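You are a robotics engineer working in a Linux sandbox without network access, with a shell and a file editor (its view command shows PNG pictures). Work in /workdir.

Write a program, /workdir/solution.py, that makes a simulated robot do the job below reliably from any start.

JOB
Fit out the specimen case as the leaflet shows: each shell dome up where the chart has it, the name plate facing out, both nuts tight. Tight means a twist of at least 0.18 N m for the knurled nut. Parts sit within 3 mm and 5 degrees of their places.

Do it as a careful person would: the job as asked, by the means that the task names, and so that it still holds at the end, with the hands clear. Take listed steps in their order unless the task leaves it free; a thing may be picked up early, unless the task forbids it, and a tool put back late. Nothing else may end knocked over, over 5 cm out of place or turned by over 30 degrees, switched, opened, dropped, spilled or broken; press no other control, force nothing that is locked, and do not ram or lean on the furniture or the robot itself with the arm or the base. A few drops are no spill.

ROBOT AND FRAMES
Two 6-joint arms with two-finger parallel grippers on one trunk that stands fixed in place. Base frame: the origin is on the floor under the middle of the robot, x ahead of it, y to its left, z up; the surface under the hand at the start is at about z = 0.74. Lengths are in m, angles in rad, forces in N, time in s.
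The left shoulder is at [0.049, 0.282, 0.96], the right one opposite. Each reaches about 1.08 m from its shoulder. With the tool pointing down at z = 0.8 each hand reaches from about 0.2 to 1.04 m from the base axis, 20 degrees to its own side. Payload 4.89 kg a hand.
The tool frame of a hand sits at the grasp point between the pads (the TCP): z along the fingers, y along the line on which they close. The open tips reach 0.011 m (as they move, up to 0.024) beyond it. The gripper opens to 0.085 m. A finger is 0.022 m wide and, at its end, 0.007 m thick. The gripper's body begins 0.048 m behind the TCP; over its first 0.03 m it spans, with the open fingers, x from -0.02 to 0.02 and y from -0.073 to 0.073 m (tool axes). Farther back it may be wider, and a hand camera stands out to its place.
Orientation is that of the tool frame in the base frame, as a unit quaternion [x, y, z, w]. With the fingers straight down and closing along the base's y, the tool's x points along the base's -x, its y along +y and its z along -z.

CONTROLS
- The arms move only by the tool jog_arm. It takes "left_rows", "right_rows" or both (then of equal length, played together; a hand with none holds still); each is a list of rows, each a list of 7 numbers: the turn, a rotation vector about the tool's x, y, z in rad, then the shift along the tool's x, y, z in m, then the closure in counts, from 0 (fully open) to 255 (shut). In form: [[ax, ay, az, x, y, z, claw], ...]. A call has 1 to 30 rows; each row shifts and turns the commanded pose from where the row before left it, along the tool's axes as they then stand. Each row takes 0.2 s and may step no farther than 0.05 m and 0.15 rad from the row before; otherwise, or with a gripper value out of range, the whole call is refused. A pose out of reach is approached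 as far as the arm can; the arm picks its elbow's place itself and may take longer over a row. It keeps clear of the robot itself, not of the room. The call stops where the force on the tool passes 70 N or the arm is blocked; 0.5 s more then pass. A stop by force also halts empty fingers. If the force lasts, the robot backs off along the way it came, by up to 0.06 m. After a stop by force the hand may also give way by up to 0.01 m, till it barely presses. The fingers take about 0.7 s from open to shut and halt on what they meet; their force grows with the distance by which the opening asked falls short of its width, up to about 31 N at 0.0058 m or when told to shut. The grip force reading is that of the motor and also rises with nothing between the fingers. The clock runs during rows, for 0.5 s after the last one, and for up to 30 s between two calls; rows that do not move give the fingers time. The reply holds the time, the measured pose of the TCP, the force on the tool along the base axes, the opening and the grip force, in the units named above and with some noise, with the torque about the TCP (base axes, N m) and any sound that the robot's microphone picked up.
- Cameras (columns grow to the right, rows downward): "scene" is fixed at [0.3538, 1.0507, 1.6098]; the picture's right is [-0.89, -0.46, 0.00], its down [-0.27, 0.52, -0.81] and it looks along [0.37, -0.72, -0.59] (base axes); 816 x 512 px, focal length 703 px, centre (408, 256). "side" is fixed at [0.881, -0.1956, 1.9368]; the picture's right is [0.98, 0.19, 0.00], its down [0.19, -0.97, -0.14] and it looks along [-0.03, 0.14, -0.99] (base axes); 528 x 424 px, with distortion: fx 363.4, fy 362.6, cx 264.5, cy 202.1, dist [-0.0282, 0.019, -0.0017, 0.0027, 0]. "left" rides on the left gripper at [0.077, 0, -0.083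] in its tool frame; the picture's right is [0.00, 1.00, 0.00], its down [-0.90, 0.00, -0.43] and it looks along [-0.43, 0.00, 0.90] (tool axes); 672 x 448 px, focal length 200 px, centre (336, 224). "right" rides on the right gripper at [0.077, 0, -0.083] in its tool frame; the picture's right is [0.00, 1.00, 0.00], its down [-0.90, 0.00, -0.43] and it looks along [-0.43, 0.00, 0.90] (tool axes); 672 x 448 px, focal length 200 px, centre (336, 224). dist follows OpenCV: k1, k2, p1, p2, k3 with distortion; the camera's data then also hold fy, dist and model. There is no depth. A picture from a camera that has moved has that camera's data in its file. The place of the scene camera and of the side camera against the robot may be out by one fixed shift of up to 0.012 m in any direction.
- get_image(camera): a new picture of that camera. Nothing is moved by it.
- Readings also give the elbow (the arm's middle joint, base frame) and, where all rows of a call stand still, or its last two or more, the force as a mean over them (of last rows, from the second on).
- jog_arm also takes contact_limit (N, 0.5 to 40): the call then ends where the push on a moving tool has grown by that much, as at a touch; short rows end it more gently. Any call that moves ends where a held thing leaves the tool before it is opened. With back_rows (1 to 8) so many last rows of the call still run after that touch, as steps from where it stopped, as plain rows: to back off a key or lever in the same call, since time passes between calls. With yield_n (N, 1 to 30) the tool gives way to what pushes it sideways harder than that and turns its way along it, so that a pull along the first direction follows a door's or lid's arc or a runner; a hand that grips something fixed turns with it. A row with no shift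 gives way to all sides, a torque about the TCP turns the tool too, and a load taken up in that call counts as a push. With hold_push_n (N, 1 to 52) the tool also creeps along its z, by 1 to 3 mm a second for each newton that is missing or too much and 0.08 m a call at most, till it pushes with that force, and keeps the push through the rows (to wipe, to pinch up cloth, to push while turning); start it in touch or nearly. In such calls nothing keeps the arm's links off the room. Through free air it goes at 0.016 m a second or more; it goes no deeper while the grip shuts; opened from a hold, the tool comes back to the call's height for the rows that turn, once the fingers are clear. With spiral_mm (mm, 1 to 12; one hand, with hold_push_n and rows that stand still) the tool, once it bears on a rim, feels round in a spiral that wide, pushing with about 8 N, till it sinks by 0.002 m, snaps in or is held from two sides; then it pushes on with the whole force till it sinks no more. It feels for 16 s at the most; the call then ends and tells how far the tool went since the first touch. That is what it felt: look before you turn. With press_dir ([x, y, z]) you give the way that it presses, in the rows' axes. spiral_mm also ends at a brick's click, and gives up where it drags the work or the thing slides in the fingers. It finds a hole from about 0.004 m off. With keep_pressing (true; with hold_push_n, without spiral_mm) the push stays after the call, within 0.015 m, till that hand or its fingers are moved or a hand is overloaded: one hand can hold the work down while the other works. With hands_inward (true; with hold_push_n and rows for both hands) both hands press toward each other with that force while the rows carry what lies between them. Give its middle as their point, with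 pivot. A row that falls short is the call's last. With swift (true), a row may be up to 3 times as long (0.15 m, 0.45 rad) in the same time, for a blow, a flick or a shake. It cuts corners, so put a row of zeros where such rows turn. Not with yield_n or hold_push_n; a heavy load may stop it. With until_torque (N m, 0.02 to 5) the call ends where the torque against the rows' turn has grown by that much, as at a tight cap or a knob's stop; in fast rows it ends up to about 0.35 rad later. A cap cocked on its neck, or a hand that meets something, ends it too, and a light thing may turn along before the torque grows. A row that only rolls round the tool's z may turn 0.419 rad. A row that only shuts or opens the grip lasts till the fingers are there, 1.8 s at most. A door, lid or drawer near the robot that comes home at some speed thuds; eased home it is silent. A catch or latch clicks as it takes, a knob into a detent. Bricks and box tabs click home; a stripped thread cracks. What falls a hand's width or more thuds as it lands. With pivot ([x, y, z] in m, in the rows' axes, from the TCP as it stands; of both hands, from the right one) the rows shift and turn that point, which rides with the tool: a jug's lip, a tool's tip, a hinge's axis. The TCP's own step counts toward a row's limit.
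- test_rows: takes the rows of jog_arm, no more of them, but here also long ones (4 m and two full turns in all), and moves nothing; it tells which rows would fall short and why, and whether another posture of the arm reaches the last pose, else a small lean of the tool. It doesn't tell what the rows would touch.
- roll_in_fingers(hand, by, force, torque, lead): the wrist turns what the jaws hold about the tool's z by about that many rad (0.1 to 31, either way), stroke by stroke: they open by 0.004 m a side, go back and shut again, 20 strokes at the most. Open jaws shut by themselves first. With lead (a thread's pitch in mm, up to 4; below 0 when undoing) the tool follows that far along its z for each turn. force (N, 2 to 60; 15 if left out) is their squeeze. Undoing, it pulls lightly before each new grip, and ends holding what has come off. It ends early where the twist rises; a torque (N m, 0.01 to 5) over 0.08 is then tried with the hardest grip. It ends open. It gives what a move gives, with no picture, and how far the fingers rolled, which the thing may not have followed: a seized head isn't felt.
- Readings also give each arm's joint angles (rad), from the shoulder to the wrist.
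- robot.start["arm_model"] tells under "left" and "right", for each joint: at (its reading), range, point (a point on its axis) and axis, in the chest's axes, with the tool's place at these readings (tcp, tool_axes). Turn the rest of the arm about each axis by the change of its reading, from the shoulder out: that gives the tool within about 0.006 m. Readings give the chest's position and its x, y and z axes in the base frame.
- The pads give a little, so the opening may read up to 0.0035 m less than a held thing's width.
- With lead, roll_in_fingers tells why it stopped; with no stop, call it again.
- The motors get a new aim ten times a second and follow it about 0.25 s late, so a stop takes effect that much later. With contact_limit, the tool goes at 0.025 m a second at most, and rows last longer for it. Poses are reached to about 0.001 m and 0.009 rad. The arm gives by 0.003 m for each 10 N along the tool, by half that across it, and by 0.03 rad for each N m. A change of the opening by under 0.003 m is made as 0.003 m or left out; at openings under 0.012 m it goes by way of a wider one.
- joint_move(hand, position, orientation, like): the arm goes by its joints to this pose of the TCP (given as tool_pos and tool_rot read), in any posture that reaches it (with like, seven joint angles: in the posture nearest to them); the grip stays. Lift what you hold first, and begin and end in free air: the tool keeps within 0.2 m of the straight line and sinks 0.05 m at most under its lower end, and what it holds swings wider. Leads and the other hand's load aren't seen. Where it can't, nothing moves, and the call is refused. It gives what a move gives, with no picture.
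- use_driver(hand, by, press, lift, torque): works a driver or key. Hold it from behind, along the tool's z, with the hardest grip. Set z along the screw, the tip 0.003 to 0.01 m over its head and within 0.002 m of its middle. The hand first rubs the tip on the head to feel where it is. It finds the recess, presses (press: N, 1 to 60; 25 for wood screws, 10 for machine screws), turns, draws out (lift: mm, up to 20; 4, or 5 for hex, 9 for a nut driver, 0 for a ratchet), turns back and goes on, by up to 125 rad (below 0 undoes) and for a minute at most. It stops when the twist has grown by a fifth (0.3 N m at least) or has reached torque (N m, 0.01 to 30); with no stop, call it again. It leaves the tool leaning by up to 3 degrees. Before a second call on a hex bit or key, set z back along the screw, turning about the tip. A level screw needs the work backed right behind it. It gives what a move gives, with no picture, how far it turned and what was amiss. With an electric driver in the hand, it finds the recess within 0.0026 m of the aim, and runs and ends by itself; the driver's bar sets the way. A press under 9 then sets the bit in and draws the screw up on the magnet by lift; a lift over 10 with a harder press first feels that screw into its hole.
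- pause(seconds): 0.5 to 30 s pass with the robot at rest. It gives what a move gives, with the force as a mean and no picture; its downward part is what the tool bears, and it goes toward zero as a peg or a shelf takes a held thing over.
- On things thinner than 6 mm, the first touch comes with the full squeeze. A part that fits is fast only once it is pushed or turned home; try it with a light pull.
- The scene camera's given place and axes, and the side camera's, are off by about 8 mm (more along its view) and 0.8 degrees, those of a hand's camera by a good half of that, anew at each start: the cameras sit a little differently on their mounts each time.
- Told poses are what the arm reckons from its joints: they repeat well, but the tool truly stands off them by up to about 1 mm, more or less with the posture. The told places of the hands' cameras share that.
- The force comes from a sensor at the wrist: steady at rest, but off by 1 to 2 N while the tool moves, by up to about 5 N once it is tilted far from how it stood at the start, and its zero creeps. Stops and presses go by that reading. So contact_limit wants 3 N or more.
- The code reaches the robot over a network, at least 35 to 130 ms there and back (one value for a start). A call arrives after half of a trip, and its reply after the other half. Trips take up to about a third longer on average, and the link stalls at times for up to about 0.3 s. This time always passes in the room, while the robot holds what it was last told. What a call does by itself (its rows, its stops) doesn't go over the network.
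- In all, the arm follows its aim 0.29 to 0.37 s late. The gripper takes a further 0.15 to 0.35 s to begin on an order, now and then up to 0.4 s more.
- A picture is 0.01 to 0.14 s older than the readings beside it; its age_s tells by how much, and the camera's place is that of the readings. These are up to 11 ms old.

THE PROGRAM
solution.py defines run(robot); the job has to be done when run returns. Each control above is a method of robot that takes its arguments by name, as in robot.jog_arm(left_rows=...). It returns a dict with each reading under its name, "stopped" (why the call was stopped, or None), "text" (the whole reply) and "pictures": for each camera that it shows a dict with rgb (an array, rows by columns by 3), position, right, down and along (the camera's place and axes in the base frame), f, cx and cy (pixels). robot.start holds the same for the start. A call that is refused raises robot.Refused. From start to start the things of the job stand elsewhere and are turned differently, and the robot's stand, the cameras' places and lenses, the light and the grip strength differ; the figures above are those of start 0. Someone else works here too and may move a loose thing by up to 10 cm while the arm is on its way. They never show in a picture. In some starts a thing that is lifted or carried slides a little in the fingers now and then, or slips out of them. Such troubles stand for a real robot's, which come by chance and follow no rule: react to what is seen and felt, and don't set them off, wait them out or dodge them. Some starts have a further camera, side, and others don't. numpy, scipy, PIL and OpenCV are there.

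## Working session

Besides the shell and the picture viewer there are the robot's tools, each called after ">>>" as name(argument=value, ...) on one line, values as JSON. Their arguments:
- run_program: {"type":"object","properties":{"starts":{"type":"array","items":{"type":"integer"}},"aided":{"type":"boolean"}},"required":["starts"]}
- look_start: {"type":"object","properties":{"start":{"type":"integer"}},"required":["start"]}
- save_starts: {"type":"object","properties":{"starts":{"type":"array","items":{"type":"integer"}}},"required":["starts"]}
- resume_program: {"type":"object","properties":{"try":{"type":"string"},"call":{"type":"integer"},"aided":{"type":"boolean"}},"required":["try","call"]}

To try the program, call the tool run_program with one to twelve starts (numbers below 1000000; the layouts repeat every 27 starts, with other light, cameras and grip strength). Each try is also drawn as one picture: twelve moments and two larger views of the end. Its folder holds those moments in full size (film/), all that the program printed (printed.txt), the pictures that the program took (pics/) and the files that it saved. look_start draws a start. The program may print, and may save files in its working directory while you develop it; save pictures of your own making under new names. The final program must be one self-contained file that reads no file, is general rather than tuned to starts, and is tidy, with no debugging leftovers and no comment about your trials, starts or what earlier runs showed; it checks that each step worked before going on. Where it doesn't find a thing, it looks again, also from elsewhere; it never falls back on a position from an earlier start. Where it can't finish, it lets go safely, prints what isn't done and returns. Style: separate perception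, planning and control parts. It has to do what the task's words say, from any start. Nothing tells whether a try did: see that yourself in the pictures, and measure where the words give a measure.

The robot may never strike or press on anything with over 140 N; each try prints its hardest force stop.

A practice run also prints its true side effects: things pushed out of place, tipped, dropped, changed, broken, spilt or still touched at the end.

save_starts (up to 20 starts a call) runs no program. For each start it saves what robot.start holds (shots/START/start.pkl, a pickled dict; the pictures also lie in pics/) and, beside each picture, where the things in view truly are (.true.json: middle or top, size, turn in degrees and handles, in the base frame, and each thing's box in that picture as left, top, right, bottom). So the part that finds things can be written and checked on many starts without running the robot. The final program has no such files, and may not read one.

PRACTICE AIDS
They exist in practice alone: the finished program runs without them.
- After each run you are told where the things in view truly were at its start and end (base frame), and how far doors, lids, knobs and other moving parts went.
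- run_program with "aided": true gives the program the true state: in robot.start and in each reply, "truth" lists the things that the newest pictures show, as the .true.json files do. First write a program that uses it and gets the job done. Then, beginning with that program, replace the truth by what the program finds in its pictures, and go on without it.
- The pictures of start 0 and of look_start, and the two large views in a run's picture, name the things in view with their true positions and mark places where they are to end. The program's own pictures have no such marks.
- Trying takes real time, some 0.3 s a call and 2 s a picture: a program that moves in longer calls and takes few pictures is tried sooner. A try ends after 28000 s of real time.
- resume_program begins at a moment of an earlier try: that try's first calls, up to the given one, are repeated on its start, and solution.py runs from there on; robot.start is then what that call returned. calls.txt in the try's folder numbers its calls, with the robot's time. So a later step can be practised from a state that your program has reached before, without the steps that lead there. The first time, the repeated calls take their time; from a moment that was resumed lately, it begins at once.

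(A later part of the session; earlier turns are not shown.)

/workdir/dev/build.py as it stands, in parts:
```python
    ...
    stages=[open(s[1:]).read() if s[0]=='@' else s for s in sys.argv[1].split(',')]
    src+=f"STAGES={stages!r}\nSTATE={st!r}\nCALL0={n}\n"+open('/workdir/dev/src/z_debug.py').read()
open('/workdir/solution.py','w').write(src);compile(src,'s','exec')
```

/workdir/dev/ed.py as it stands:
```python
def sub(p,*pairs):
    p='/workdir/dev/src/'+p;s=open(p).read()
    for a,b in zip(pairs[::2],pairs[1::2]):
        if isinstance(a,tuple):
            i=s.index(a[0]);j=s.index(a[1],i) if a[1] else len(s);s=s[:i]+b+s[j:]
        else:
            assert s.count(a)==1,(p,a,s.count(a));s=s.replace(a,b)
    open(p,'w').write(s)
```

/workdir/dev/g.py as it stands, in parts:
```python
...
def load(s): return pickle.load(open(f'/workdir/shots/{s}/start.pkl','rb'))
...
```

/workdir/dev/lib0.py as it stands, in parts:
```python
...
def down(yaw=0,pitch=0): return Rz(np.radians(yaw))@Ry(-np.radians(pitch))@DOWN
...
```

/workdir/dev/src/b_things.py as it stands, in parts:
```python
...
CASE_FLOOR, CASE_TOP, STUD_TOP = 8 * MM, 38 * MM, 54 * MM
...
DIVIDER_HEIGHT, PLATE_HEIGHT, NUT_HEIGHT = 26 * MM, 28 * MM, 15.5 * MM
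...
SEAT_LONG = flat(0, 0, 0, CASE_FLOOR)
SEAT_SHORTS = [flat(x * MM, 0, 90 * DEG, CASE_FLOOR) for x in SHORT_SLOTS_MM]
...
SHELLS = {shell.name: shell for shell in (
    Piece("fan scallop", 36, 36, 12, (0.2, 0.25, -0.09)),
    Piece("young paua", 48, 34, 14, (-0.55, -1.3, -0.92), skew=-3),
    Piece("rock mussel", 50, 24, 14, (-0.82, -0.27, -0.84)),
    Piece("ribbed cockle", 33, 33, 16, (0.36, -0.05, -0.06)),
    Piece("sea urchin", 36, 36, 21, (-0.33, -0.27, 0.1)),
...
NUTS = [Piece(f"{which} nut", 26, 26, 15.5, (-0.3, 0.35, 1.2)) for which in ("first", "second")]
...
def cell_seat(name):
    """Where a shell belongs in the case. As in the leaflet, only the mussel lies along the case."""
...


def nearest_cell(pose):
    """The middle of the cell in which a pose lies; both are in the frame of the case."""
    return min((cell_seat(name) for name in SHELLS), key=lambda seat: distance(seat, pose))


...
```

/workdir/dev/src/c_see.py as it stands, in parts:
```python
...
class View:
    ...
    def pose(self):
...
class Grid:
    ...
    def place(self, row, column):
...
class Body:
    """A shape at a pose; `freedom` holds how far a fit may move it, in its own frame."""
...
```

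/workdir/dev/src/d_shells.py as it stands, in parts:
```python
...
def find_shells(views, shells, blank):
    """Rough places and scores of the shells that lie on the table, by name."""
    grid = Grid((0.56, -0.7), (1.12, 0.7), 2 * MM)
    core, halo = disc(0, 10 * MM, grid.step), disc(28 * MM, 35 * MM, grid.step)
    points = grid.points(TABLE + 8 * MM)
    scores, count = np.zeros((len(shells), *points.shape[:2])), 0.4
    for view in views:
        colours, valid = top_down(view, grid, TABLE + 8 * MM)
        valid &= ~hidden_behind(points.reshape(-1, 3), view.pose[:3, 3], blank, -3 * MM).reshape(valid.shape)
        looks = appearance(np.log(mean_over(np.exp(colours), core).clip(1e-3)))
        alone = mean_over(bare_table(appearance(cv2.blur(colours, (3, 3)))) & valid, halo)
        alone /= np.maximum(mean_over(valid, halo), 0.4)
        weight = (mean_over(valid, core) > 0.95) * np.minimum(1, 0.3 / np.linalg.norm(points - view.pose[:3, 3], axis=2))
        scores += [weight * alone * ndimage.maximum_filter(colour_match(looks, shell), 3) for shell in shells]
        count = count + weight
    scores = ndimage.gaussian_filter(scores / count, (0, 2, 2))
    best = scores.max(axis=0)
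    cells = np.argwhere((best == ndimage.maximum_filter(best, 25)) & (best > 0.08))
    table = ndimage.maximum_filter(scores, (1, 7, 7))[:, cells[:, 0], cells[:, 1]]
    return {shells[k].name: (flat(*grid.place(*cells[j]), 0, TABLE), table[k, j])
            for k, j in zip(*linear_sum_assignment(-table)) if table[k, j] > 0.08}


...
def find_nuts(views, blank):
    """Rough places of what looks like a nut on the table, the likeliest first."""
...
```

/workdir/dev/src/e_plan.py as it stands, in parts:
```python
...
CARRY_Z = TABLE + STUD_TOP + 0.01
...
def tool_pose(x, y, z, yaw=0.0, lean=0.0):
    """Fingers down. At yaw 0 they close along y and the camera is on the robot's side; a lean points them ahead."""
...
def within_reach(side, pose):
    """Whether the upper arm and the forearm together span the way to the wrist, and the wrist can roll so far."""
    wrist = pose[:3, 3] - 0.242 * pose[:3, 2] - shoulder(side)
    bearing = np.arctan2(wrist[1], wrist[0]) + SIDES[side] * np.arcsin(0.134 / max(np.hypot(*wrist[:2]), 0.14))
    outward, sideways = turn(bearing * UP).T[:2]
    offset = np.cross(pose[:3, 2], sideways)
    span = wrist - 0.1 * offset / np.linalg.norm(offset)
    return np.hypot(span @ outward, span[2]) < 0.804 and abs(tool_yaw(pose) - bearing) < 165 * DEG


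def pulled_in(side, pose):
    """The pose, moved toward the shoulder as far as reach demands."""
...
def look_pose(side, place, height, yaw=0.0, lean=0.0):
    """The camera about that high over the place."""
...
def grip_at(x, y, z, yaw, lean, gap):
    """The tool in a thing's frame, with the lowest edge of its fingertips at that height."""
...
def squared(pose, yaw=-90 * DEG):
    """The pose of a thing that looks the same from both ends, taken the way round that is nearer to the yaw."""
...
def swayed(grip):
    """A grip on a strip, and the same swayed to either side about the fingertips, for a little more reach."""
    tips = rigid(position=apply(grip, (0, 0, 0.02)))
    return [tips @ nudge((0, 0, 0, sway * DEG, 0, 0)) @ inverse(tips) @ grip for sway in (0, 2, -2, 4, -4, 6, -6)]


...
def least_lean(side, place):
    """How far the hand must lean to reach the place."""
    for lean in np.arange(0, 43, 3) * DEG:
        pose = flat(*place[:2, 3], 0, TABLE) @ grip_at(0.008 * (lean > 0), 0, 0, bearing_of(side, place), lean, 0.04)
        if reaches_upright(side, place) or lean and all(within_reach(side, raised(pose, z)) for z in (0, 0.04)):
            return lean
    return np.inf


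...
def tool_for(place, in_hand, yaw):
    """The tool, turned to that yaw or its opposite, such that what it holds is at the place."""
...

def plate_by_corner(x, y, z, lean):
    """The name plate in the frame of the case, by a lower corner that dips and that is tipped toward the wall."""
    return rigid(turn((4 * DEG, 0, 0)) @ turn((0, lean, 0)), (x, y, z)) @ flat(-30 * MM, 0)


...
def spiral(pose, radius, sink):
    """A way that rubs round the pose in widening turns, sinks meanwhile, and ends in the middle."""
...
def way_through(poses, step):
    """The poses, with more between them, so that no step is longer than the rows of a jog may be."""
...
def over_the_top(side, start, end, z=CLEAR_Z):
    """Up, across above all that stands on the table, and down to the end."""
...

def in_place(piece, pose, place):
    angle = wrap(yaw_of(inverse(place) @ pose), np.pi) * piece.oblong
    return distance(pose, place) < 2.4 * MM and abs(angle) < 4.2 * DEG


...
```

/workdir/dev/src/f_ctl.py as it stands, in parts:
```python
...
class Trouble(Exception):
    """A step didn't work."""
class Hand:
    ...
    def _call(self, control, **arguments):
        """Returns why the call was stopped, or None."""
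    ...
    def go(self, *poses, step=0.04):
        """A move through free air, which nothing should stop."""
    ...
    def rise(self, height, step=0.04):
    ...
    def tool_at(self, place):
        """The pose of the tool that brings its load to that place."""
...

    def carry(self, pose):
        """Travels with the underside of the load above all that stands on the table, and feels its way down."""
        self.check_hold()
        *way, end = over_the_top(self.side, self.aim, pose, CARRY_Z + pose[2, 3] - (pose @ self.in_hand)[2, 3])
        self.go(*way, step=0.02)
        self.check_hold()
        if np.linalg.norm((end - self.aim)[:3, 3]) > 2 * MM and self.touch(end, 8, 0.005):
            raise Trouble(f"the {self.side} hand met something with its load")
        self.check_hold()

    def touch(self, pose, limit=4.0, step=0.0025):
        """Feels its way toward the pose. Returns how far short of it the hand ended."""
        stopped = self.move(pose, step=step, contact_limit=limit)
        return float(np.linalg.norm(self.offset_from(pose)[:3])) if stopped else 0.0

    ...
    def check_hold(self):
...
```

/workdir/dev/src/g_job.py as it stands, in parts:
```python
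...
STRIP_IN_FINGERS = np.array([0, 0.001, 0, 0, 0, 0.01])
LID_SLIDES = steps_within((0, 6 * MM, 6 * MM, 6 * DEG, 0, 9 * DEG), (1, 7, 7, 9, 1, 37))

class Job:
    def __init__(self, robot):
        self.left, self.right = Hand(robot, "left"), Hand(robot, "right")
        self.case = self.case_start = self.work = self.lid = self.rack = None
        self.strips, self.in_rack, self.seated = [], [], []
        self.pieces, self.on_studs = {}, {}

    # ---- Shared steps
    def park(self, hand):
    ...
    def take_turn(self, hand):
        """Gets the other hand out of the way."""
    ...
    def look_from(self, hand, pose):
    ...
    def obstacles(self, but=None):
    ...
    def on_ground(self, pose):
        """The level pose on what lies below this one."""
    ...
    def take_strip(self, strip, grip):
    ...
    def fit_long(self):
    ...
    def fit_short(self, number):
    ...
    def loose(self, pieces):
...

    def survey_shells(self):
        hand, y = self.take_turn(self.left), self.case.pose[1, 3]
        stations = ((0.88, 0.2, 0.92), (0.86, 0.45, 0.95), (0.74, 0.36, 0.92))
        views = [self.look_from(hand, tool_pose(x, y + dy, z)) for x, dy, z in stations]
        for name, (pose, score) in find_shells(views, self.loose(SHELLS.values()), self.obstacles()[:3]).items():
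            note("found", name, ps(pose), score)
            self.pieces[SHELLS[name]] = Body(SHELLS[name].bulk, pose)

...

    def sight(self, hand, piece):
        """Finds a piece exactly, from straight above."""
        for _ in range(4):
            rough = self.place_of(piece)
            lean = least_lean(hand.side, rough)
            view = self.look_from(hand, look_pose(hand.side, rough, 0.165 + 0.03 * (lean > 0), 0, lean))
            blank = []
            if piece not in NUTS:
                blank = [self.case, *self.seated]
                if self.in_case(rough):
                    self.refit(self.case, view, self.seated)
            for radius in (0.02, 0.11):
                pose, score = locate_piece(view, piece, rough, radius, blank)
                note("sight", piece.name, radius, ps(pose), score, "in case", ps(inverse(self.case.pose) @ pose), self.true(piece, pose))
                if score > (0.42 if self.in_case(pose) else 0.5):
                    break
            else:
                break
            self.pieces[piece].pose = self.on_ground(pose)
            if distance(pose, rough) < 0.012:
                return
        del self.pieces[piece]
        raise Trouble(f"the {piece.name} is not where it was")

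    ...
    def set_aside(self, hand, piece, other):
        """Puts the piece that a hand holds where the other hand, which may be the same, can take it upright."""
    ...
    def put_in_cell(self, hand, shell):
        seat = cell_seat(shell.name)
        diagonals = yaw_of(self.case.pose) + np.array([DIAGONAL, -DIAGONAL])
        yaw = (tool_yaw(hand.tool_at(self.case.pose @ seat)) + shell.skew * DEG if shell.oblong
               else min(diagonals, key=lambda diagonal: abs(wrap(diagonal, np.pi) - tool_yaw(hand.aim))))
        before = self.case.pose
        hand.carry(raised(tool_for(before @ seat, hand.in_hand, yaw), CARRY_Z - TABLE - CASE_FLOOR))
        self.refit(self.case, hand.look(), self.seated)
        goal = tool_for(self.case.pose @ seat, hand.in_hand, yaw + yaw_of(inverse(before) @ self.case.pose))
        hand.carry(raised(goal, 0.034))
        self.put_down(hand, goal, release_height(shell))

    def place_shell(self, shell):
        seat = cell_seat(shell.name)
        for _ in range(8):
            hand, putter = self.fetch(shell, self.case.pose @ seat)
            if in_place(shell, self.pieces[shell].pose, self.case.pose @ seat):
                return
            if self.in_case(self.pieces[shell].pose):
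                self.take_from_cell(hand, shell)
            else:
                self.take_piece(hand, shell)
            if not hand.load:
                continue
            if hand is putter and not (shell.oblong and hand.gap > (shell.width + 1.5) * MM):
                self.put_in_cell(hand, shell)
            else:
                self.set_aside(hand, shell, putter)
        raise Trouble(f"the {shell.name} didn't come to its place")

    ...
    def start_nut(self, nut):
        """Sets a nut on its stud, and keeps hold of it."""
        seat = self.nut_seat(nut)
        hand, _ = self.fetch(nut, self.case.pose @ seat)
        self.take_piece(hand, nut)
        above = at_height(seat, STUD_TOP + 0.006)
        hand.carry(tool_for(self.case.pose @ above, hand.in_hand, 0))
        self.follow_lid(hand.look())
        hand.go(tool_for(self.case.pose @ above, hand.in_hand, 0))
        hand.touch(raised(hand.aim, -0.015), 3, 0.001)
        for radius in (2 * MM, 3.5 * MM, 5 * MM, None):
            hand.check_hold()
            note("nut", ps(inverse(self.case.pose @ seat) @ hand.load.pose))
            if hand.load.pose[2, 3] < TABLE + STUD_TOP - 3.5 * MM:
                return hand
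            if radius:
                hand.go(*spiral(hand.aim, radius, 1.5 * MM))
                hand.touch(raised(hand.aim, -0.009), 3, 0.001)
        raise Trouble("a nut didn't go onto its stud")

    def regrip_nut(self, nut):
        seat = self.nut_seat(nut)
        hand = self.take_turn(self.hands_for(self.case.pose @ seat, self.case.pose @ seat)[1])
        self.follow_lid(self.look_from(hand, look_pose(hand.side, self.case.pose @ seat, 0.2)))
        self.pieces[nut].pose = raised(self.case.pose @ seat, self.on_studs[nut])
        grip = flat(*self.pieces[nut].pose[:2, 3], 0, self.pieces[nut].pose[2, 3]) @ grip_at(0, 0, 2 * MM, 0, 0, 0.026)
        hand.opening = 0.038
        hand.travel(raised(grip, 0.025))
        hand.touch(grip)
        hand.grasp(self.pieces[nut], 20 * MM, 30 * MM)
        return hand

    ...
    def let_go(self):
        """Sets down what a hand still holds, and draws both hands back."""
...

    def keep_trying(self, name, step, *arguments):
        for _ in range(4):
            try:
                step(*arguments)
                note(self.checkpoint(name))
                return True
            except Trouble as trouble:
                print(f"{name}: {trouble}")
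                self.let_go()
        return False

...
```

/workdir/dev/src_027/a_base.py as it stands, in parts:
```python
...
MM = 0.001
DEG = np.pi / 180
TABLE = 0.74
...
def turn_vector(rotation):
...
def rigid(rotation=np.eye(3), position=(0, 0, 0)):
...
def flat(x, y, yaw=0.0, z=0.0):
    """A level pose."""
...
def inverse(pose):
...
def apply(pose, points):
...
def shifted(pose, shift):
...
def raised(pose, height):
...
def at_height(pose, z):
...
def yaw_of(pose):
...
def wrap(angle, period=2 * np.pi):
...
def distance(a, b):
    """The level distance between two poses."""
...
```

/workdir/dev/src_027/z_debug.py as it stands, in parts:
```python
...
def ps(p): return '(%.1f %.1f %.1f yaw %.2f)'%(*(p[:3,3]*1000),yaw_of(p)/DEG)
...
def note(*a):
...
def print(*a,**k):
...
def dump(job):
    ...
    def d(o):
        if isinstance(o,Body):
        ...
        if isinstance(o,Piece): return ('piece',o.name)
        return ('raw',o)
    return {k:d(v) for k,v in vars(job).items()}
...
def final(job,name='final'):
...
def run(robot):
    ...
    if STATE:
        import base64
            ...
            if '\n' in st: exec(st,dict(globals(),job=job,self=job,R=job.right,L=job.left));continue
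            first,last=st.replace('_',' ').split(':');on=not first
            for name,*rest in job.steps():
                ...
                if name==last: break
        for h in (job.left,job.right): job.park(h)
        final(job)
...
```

```bash
cd /workdir/dev; cp -r src src_028; grep -h "# nut" ../runs/027*/log.txt ../runs/026*/log.txt | awk '{print int($5+0.5)}' | sort -n | uniq -c | tr '\n' ';'; cat > e1.py <<'E'
from ed import sub
sub('b_things.py',
'''    return min((cell_seat(name) for name in SHELLS), key=lambda seat: distance(seat, pose))''',
'''    return rigid(position=min(map(cell_seat, SHELLS), key=lambda seat: distance(seat, pose))[:3, 3])''')
sub('e_plan.py',
'< 0.804 and','< 0.808 and',
'for sway in (0, 2, -2, 4, -4, 6, -6)]','for sway in (0, 3, -3, 5, -5, 7, -7, 9, -9)]',
'''    for lean in np.arange(0, 43, 3) * DEG:
''','''    for lean in np.arange(0, 46, 3) * DEG:
''',
'''            return lean
    return np.inf
''','''            break
    return lean
''',
'''def plate_by_corner(''','''def lane_to(goal, start, case):
    """Poses that lead round the back of the case to the goal, so that a load passes over little of what is fitted."""
    frame = squared(case)
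    (x0, y0, _), (x1, y1, _) = apply(inverse(frame), [start[:3, 3], goal[:3, 3]])
    corners = [(np.sign(x0) * 0.215, 0.125)] * int(y0 < 0.125 and abs(x0) > 0.184) + [(x1, 0.125)] * int(abs(x0) > 0.184 or y0 > 0.08)
    return [shifted(goal, frame[:3, :2] @ (x - x1, y - y1)) for x, y in corners]


def filling_order(case):
    """The shells of the row nearer to the robot come first, from the right."""
    seats = {shell: inverse(squared(case)) @ case @ cell_seat(name) for name, shell in SHELLS.items()}
    return sorted(seats, key=lambda shell: (seats[shell][1, 3] > 0, -seats[shell][0, 3]))


def plate_by_corner(''',
'''def in_place(piece, pose, place):
    angle = wrap(yaw_of(inverse(place) @ pose), np.pi) * piece.oblong
    return distance(pose, place) < 2.4 * MM and abs(angle) < 4.2 * DEG
''','''def misplacement(piece, pose, place):
    """How far a piece is from its place, as a share of what the job allows."""
    angle = wrap(yaw_of(inverse(place) @ pose), np.pi) * piece.oblong
    return max(distance(pose, place) / (3 * MM), abs(angle) / (5 * DEG))
''')
sub('f_ctl.py',
('    def carry(self, pose):','    def touch('),
'''    def carry(self, pose, via=()):
        """Travels with the underside of the load above all that stands on the table, and feels its way down."""
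        self.check_hold()
        z = CARRY_Z + pose[2, 3] - (pose @ self.in_hand)[2, 3]
        *rise, over, end = over_the_top(self.side, self.aim, pose, z)
        self.go(*rise, *(pulled_in(self.side, at_height(corner, z)) for corner in via), over, step=0.02)
        self.check_hold()
        if np.linalg.norm((end - self.aim)[:3, 3]) > 2 * MM and self.touch(end, 8, 0.005):
            self.rise(0.003)
        self.check_hold()

''')
sub('g_job.py',
'''        self.pieces, self.on_studs = {}, {}
''','''        self.pieces, self.on_studs, self.searched = {}, {}, set()
''',
('    def survey_shells(self):','    def sight('),
'''    def overview(self, hand, wide):
        """Pictures of the table on a hand's side; a wide overview takes in the middle too."""
        y, side = (self.case.pose if hand is self.left else self.rack)[1, 3], hand.side
        stations = LOOKOUTS[side] if wide else LOOKOUTS[side][:3]
        return [self.look_from(self.take_turn(hand), tool_pose(x, y + dy, z)) for x, dy, z in stations]

    def search(self, piece):
        """Maps the loose shells or nuts: the first time from their side of the table, then from all sides."""
        own, other = (self.right, self.left) if piece in NUTS else (self.left, self.right)
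        wide, blank = own in self.searched, self.obstacles()[:3]
        views = (self.overview(other, wide) if wide else []) + self.overview(own, wide)
        self.searched.add(own)
        found = (dict(zip(self.loose(NUTS), find_nuts(views, blank))) if piece in NUTS
                 else find_shells(views, self.loose(SHELLS.values()), blank))
        note("found", wide, *(f"{piece.name} {ps(pose)}" for piece, pose in found.items()))
        self.pieces.update({piece: Body(piece.bulk, pose) for piece, pose in found.items()})

    def place_of(self, piece):
        if piece not in self.pieces:
            self.search(piece)
        if piece not in self.pieces:
            raise Trouble(f"the {piece.name} wasn't found")
        return self.on_ground(self.pieces[piece].pose)

''',
'''LID_SLIDES =''','''LOOKOUTS = {"left": ((0.88, 0.2, 0.92), (0.86, 0.45, 0.95), (0.74, 0.36, 0.92), (0.9, -0.02, 0.98)),
            "right": ((0.74, -0.1, 0.93), (0.88, -0.28, 0.95), (0.74, -0.3, 0.93), (0.9, 0.08, 0.98))}
LID_SLIDES =''',
'''        hand.carry(raised(tool_for(before @ seat, hand.in_hand, yaw), CARRY_Z - TABLE - CASE_FLOOR))
''','''        over = raised(tool_for(before @ seat, hand.in_hand, yaw), CARRY_Z - TABLE - CASE_FLOOR)
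        hand.carry(over, lane_to(over, hand.aim, before))
''',
'''    def place_shell(self, shell):
''','''    def place_shell(self, shell, allowance):
''',
'''if in_place(shell, self.pieces[shell].pose, self.case.pose @ seat):''',
'''if misplacement(shell, self.pieces[shell].pose, self.case.pose @ seat) < allowance:''',
('''        for radius in (2 * MM, 3.5 * MM, 5 * MM, None):''','    def regrip_nut'),
'''        if hand.load and hand.load.pose[2, 3] > TABLE + STUD_TOP - 3.5 * MM:
            hand.go(*spiral(hand.aim, 2.2 * MM, 1.5 * MM))
            hand.touch(raised(hand.aim, -0.009), 3, 0.001)
        hand.check_hold()
        note("nut", ps(inverse(self.case.pose @ seat) @ hand.load.pose))
        if hand.load.pose[2, 3] > TABLE + STUD_TOP - 3.5 * MM:
            self.set_aside(hand, nut, hand)
            raise Trouble("a nut didn't go onto its stud")
        return hand

''',
('    def keep_trying(',None),
'''    def attempt(self, name, step, *arguments):
        try:
            step(*arguments)
        except (Trouble, ValueError) as trouble:
            print(f"{name}: {trouble}")
            note(traceback.format_exc() if isinstance(trouble, ValueError) else None)
            self.let_go()
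            return False
        note(self.checkpoint(name))
        return True

    def finish(self, steps):
        """Tries each step, and comes back to those that failed. Returns the names of those that stay undone."""
        for _ in range(3):
            steps = [step for step in steps if not (self.attempt(*step) or self.attempt(*step))]
        return [step[0] for step in steps]

    def stages(self):
        """The stages of the job in their order, each as a function that lists its steps."""
        def shells(what, allowance):
            return [(f"{what} {shell.name}", self.place_shell, shell, allowance) for shell in filling_order(self.case.pose)]

        return {
            "finding the things": lambda: [("survey", self.survey)],
            "bringing the case within reach": lambda: [("case", self.bring_case_near)],
            "calibrating": lambda: [(f"{hand.side} camera", self.recalibrate, hand) for hand in (self.left, self.right)],
            "the long divider": lambda: [("long divider", self.fit_long)],
            "the short dividers": lambda: [(f"short divider {k + 1}", self.fit_short, k) for k in range(4)],
            "the shells": lambda: shells("placing the", 0.82),
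            "the name plate": lambda: [("name plate", self.fit_plate)],
            "checking the shells": lambda: shells("checking the", 1.0),
            "the lid": lambda: [("lid", self.fit_lid)],
            "the nuts": lambda: [(nut.name, self.fit_nut, nut) for nut in NUTS],
            "putting the case back": lambda: [("finished case", self.return_case)]}


def run(robot):
    job = Job(robot)
    stages = job.stages()
    for number, (stage, steps) in enumerate(stages.items()):
        undone = job.finish(steps())
        if undone:
            print(f"Not done: {', '.join(undone)}. Not begun: {', '.join(list(stages)[number + 1:]) or 'nothing'}.")
            break
    else:
        print("The case is fitted out.")
    job.finish([(f"parking the {hand.side} hand", job.park, hand) for hand in (job.left, job.right)])
''')
sub('d_shells.py',
'"""Rough places and scores of the shells that lie on the table, by name."""','"""Rough places of those of the shells that lie on the table."""',
'''    return {shells[k].name: (flat(*grid.place(*cells[j]), 0, TABLE), table[k, j])
''','''    return {shells[k]: flat(*grid.place(*cells[j]), 0, TABLE)
''')
sub('z_debug.py',
('''            first,last=st.replace''','''        for h in (job.left'''),
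'''            first,last=st.replace('_',' ').split(':');on=not first;stop=False
            for stage,steps in job.stages().items():
                if not on and job.case is None: continue
                todo=[]
                for s in steps():
                    on=on or s[0]==first
                    if on and not stop: todo.append(s)
                    stop=stop or s[0]==last
                undone=job.finish(todo)
                if undone:
                    print('FAILED',undone)
                    if stage[:4] in('find','brin','cali') or stage=='the lid': break
                if stage=='checking the shells' and todo: job.park(job.left);final(job,'open')
                if stop: break
''',
"        return ('raw',o)","        if isinstance(o,set): return ('raw',set())\n        return ('raw',o)")
E
python3 e1.py; python3 build.py : ; grep -n "stage\b" src/g_job.py | head
```

```text
      8 0;      1 4;      7 5;     23 6;      2 7;      6 9;     16 10;      5 11;      2 12;      1 13;      4 14;635:    for number, (stage, steps) in enumerate(stages.items()):
```

```bash
cd /workdir/dev; for f in ../runs/027*/log.txt; do grep -h -E "# nut|DONE .* nut" $f | awk '/# nut/{printf "%s ",$5} /DONE/{printf "| "} END{print ""}'; done
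```

```text
10.2 5.7 | 10.5 5.8 | 
10.0 5.6 | 9.9 5.8 | 
11.6 11.6 10.6 5.6 | 10.1 9.4 5.5 | 
5.7 | 9.6 6.0 | 
9.6 5.1 | 5.7 | 
14.3 14.4 14.3 13.7 6.1 | 5.3 | 
5.6 | 9.5 5.5 | 
10.1 5.7 | 5.5 | 
9.4 5.1 | 5.7 | 

9.6 5.3 | 9.3 5.4 | 
9.7 5.5 | 10.5 9.7 5.4 | 
```

```bash
cd /workdir/dev; cat > e2.py <<'E'
from ed import sub
sub('g_job.py',
('''        if hand.load and hand.load.pose[2, 3] > TABLE + STUD_TOP''','    def regrip_nut'),
'''        for radius in (2 * MM, 3.5 * MM, 3.5 * MM, None):
            hand.check_hold()
            note("nut", ps(inverse(self.case.pose @ seat) @ hand.load.pose))
            sunk = TABLE + STUD_TOP - hand.load.pose[2, 3]
            if sunk > 3.5 * MM:
                return hand
            if not radius or sunk < -1.3 * MM:
                break
            hand.go(*spiral(hand.aim, radius, 1.5 * MM))
            hand.touch(raised(hand.aim, -0.009), 3, 0.001)
        self.set_aside(hand, nut, hand)
        raise Trouble("a nut didn't go onto its stud")

''')
E
python3 e2.py
cat > x_sdrop.py <<'E'
rng=np.random.default_rng(int(self.case.pose[0,3]*1e6))
def shots(tag,p):
    for dx,dy,yaw,h in ((0,0,0,.2),(0,.09,-50,.18),(0,-.09,50,.18),(-.1,0,0,.16)):
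        v=self.look_from(R,look_pose('right',shifted(p,(dx,dy,0)),h,yaw*DEG));note('SHOT',tag,v.n)
def drop(tag,body,goal):
    z=CARRY_Z+goal[2,3]-(goal@R.in_hand)[2,3]
    way=way_through([R.aim]+over_the_top('right',R.aim,goal,z)[:-1],.02)
    k=int(rng.integers(1,min(14,len(way)-1)))
    steps=[inverse(a)@b for a,b in zip(way,way[1:])][:k+2]
    rows=[[*map(float,turn_vector(s[:3,:3])),*map(float,s[:3,3]),255 if i<k-1 else (200 if body is not self.lid else 150)] for i,s in enumerate(steps)]
    R._call(R.robot.jog_arm,right_rows=rows);R.aim=R.pose;R.load=None;R.opening=R.gap
    note('DROP',tag,k,ps(body.pose));pickle.dump((body.pose,[s.pose for s in self.in_rack],[s.pose for s in self.seated],self.case.pose,self.rack,self.lid.pose),open('drop_%s.pkl'%tag,'wb'))
    shots(tag,body.pose)
which=int(rng.integers(0,5))
for i in range(5):
    try:
        if i==which or i>which and rng.random()<.5:
            if i==0: seat=squared(self.case.pose@SEAT_LONG,90*DEG);g=grip_at(0,0,9*MM,0,0,5*MM)
            else: seat=squared(self.case.pose@sorted(SEAT_SHORTS,key=lambda s:-(self.case.pose@s)[1,3])[i-1],0);g=grip_at(17*MM,0,9*MM,0,0,5*MM)
            self.take_strip(self.strips[i],g);drop(str(i),self.strips[i],raised(R.tool_at(seat),.042))
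        elif i==0: self.fit_long()
        else: self.fit_short(i-1)
    except Trouble as t: print(i,t);self.let_go()
try:
    self.take_strip(self.strips[5],grip_at(0,0,PLATE_HEIGHT-7*MM,0,0,4*MM));drop('5',self.strips[5],R.tool_at(self.case.pose@flat(0,-.076,0,.05)))
except Trouble as t: print(5,t);self.let_go()
E
python3 build.py :right_camera,@x_sdrop.py
```

```text
(no output)
```

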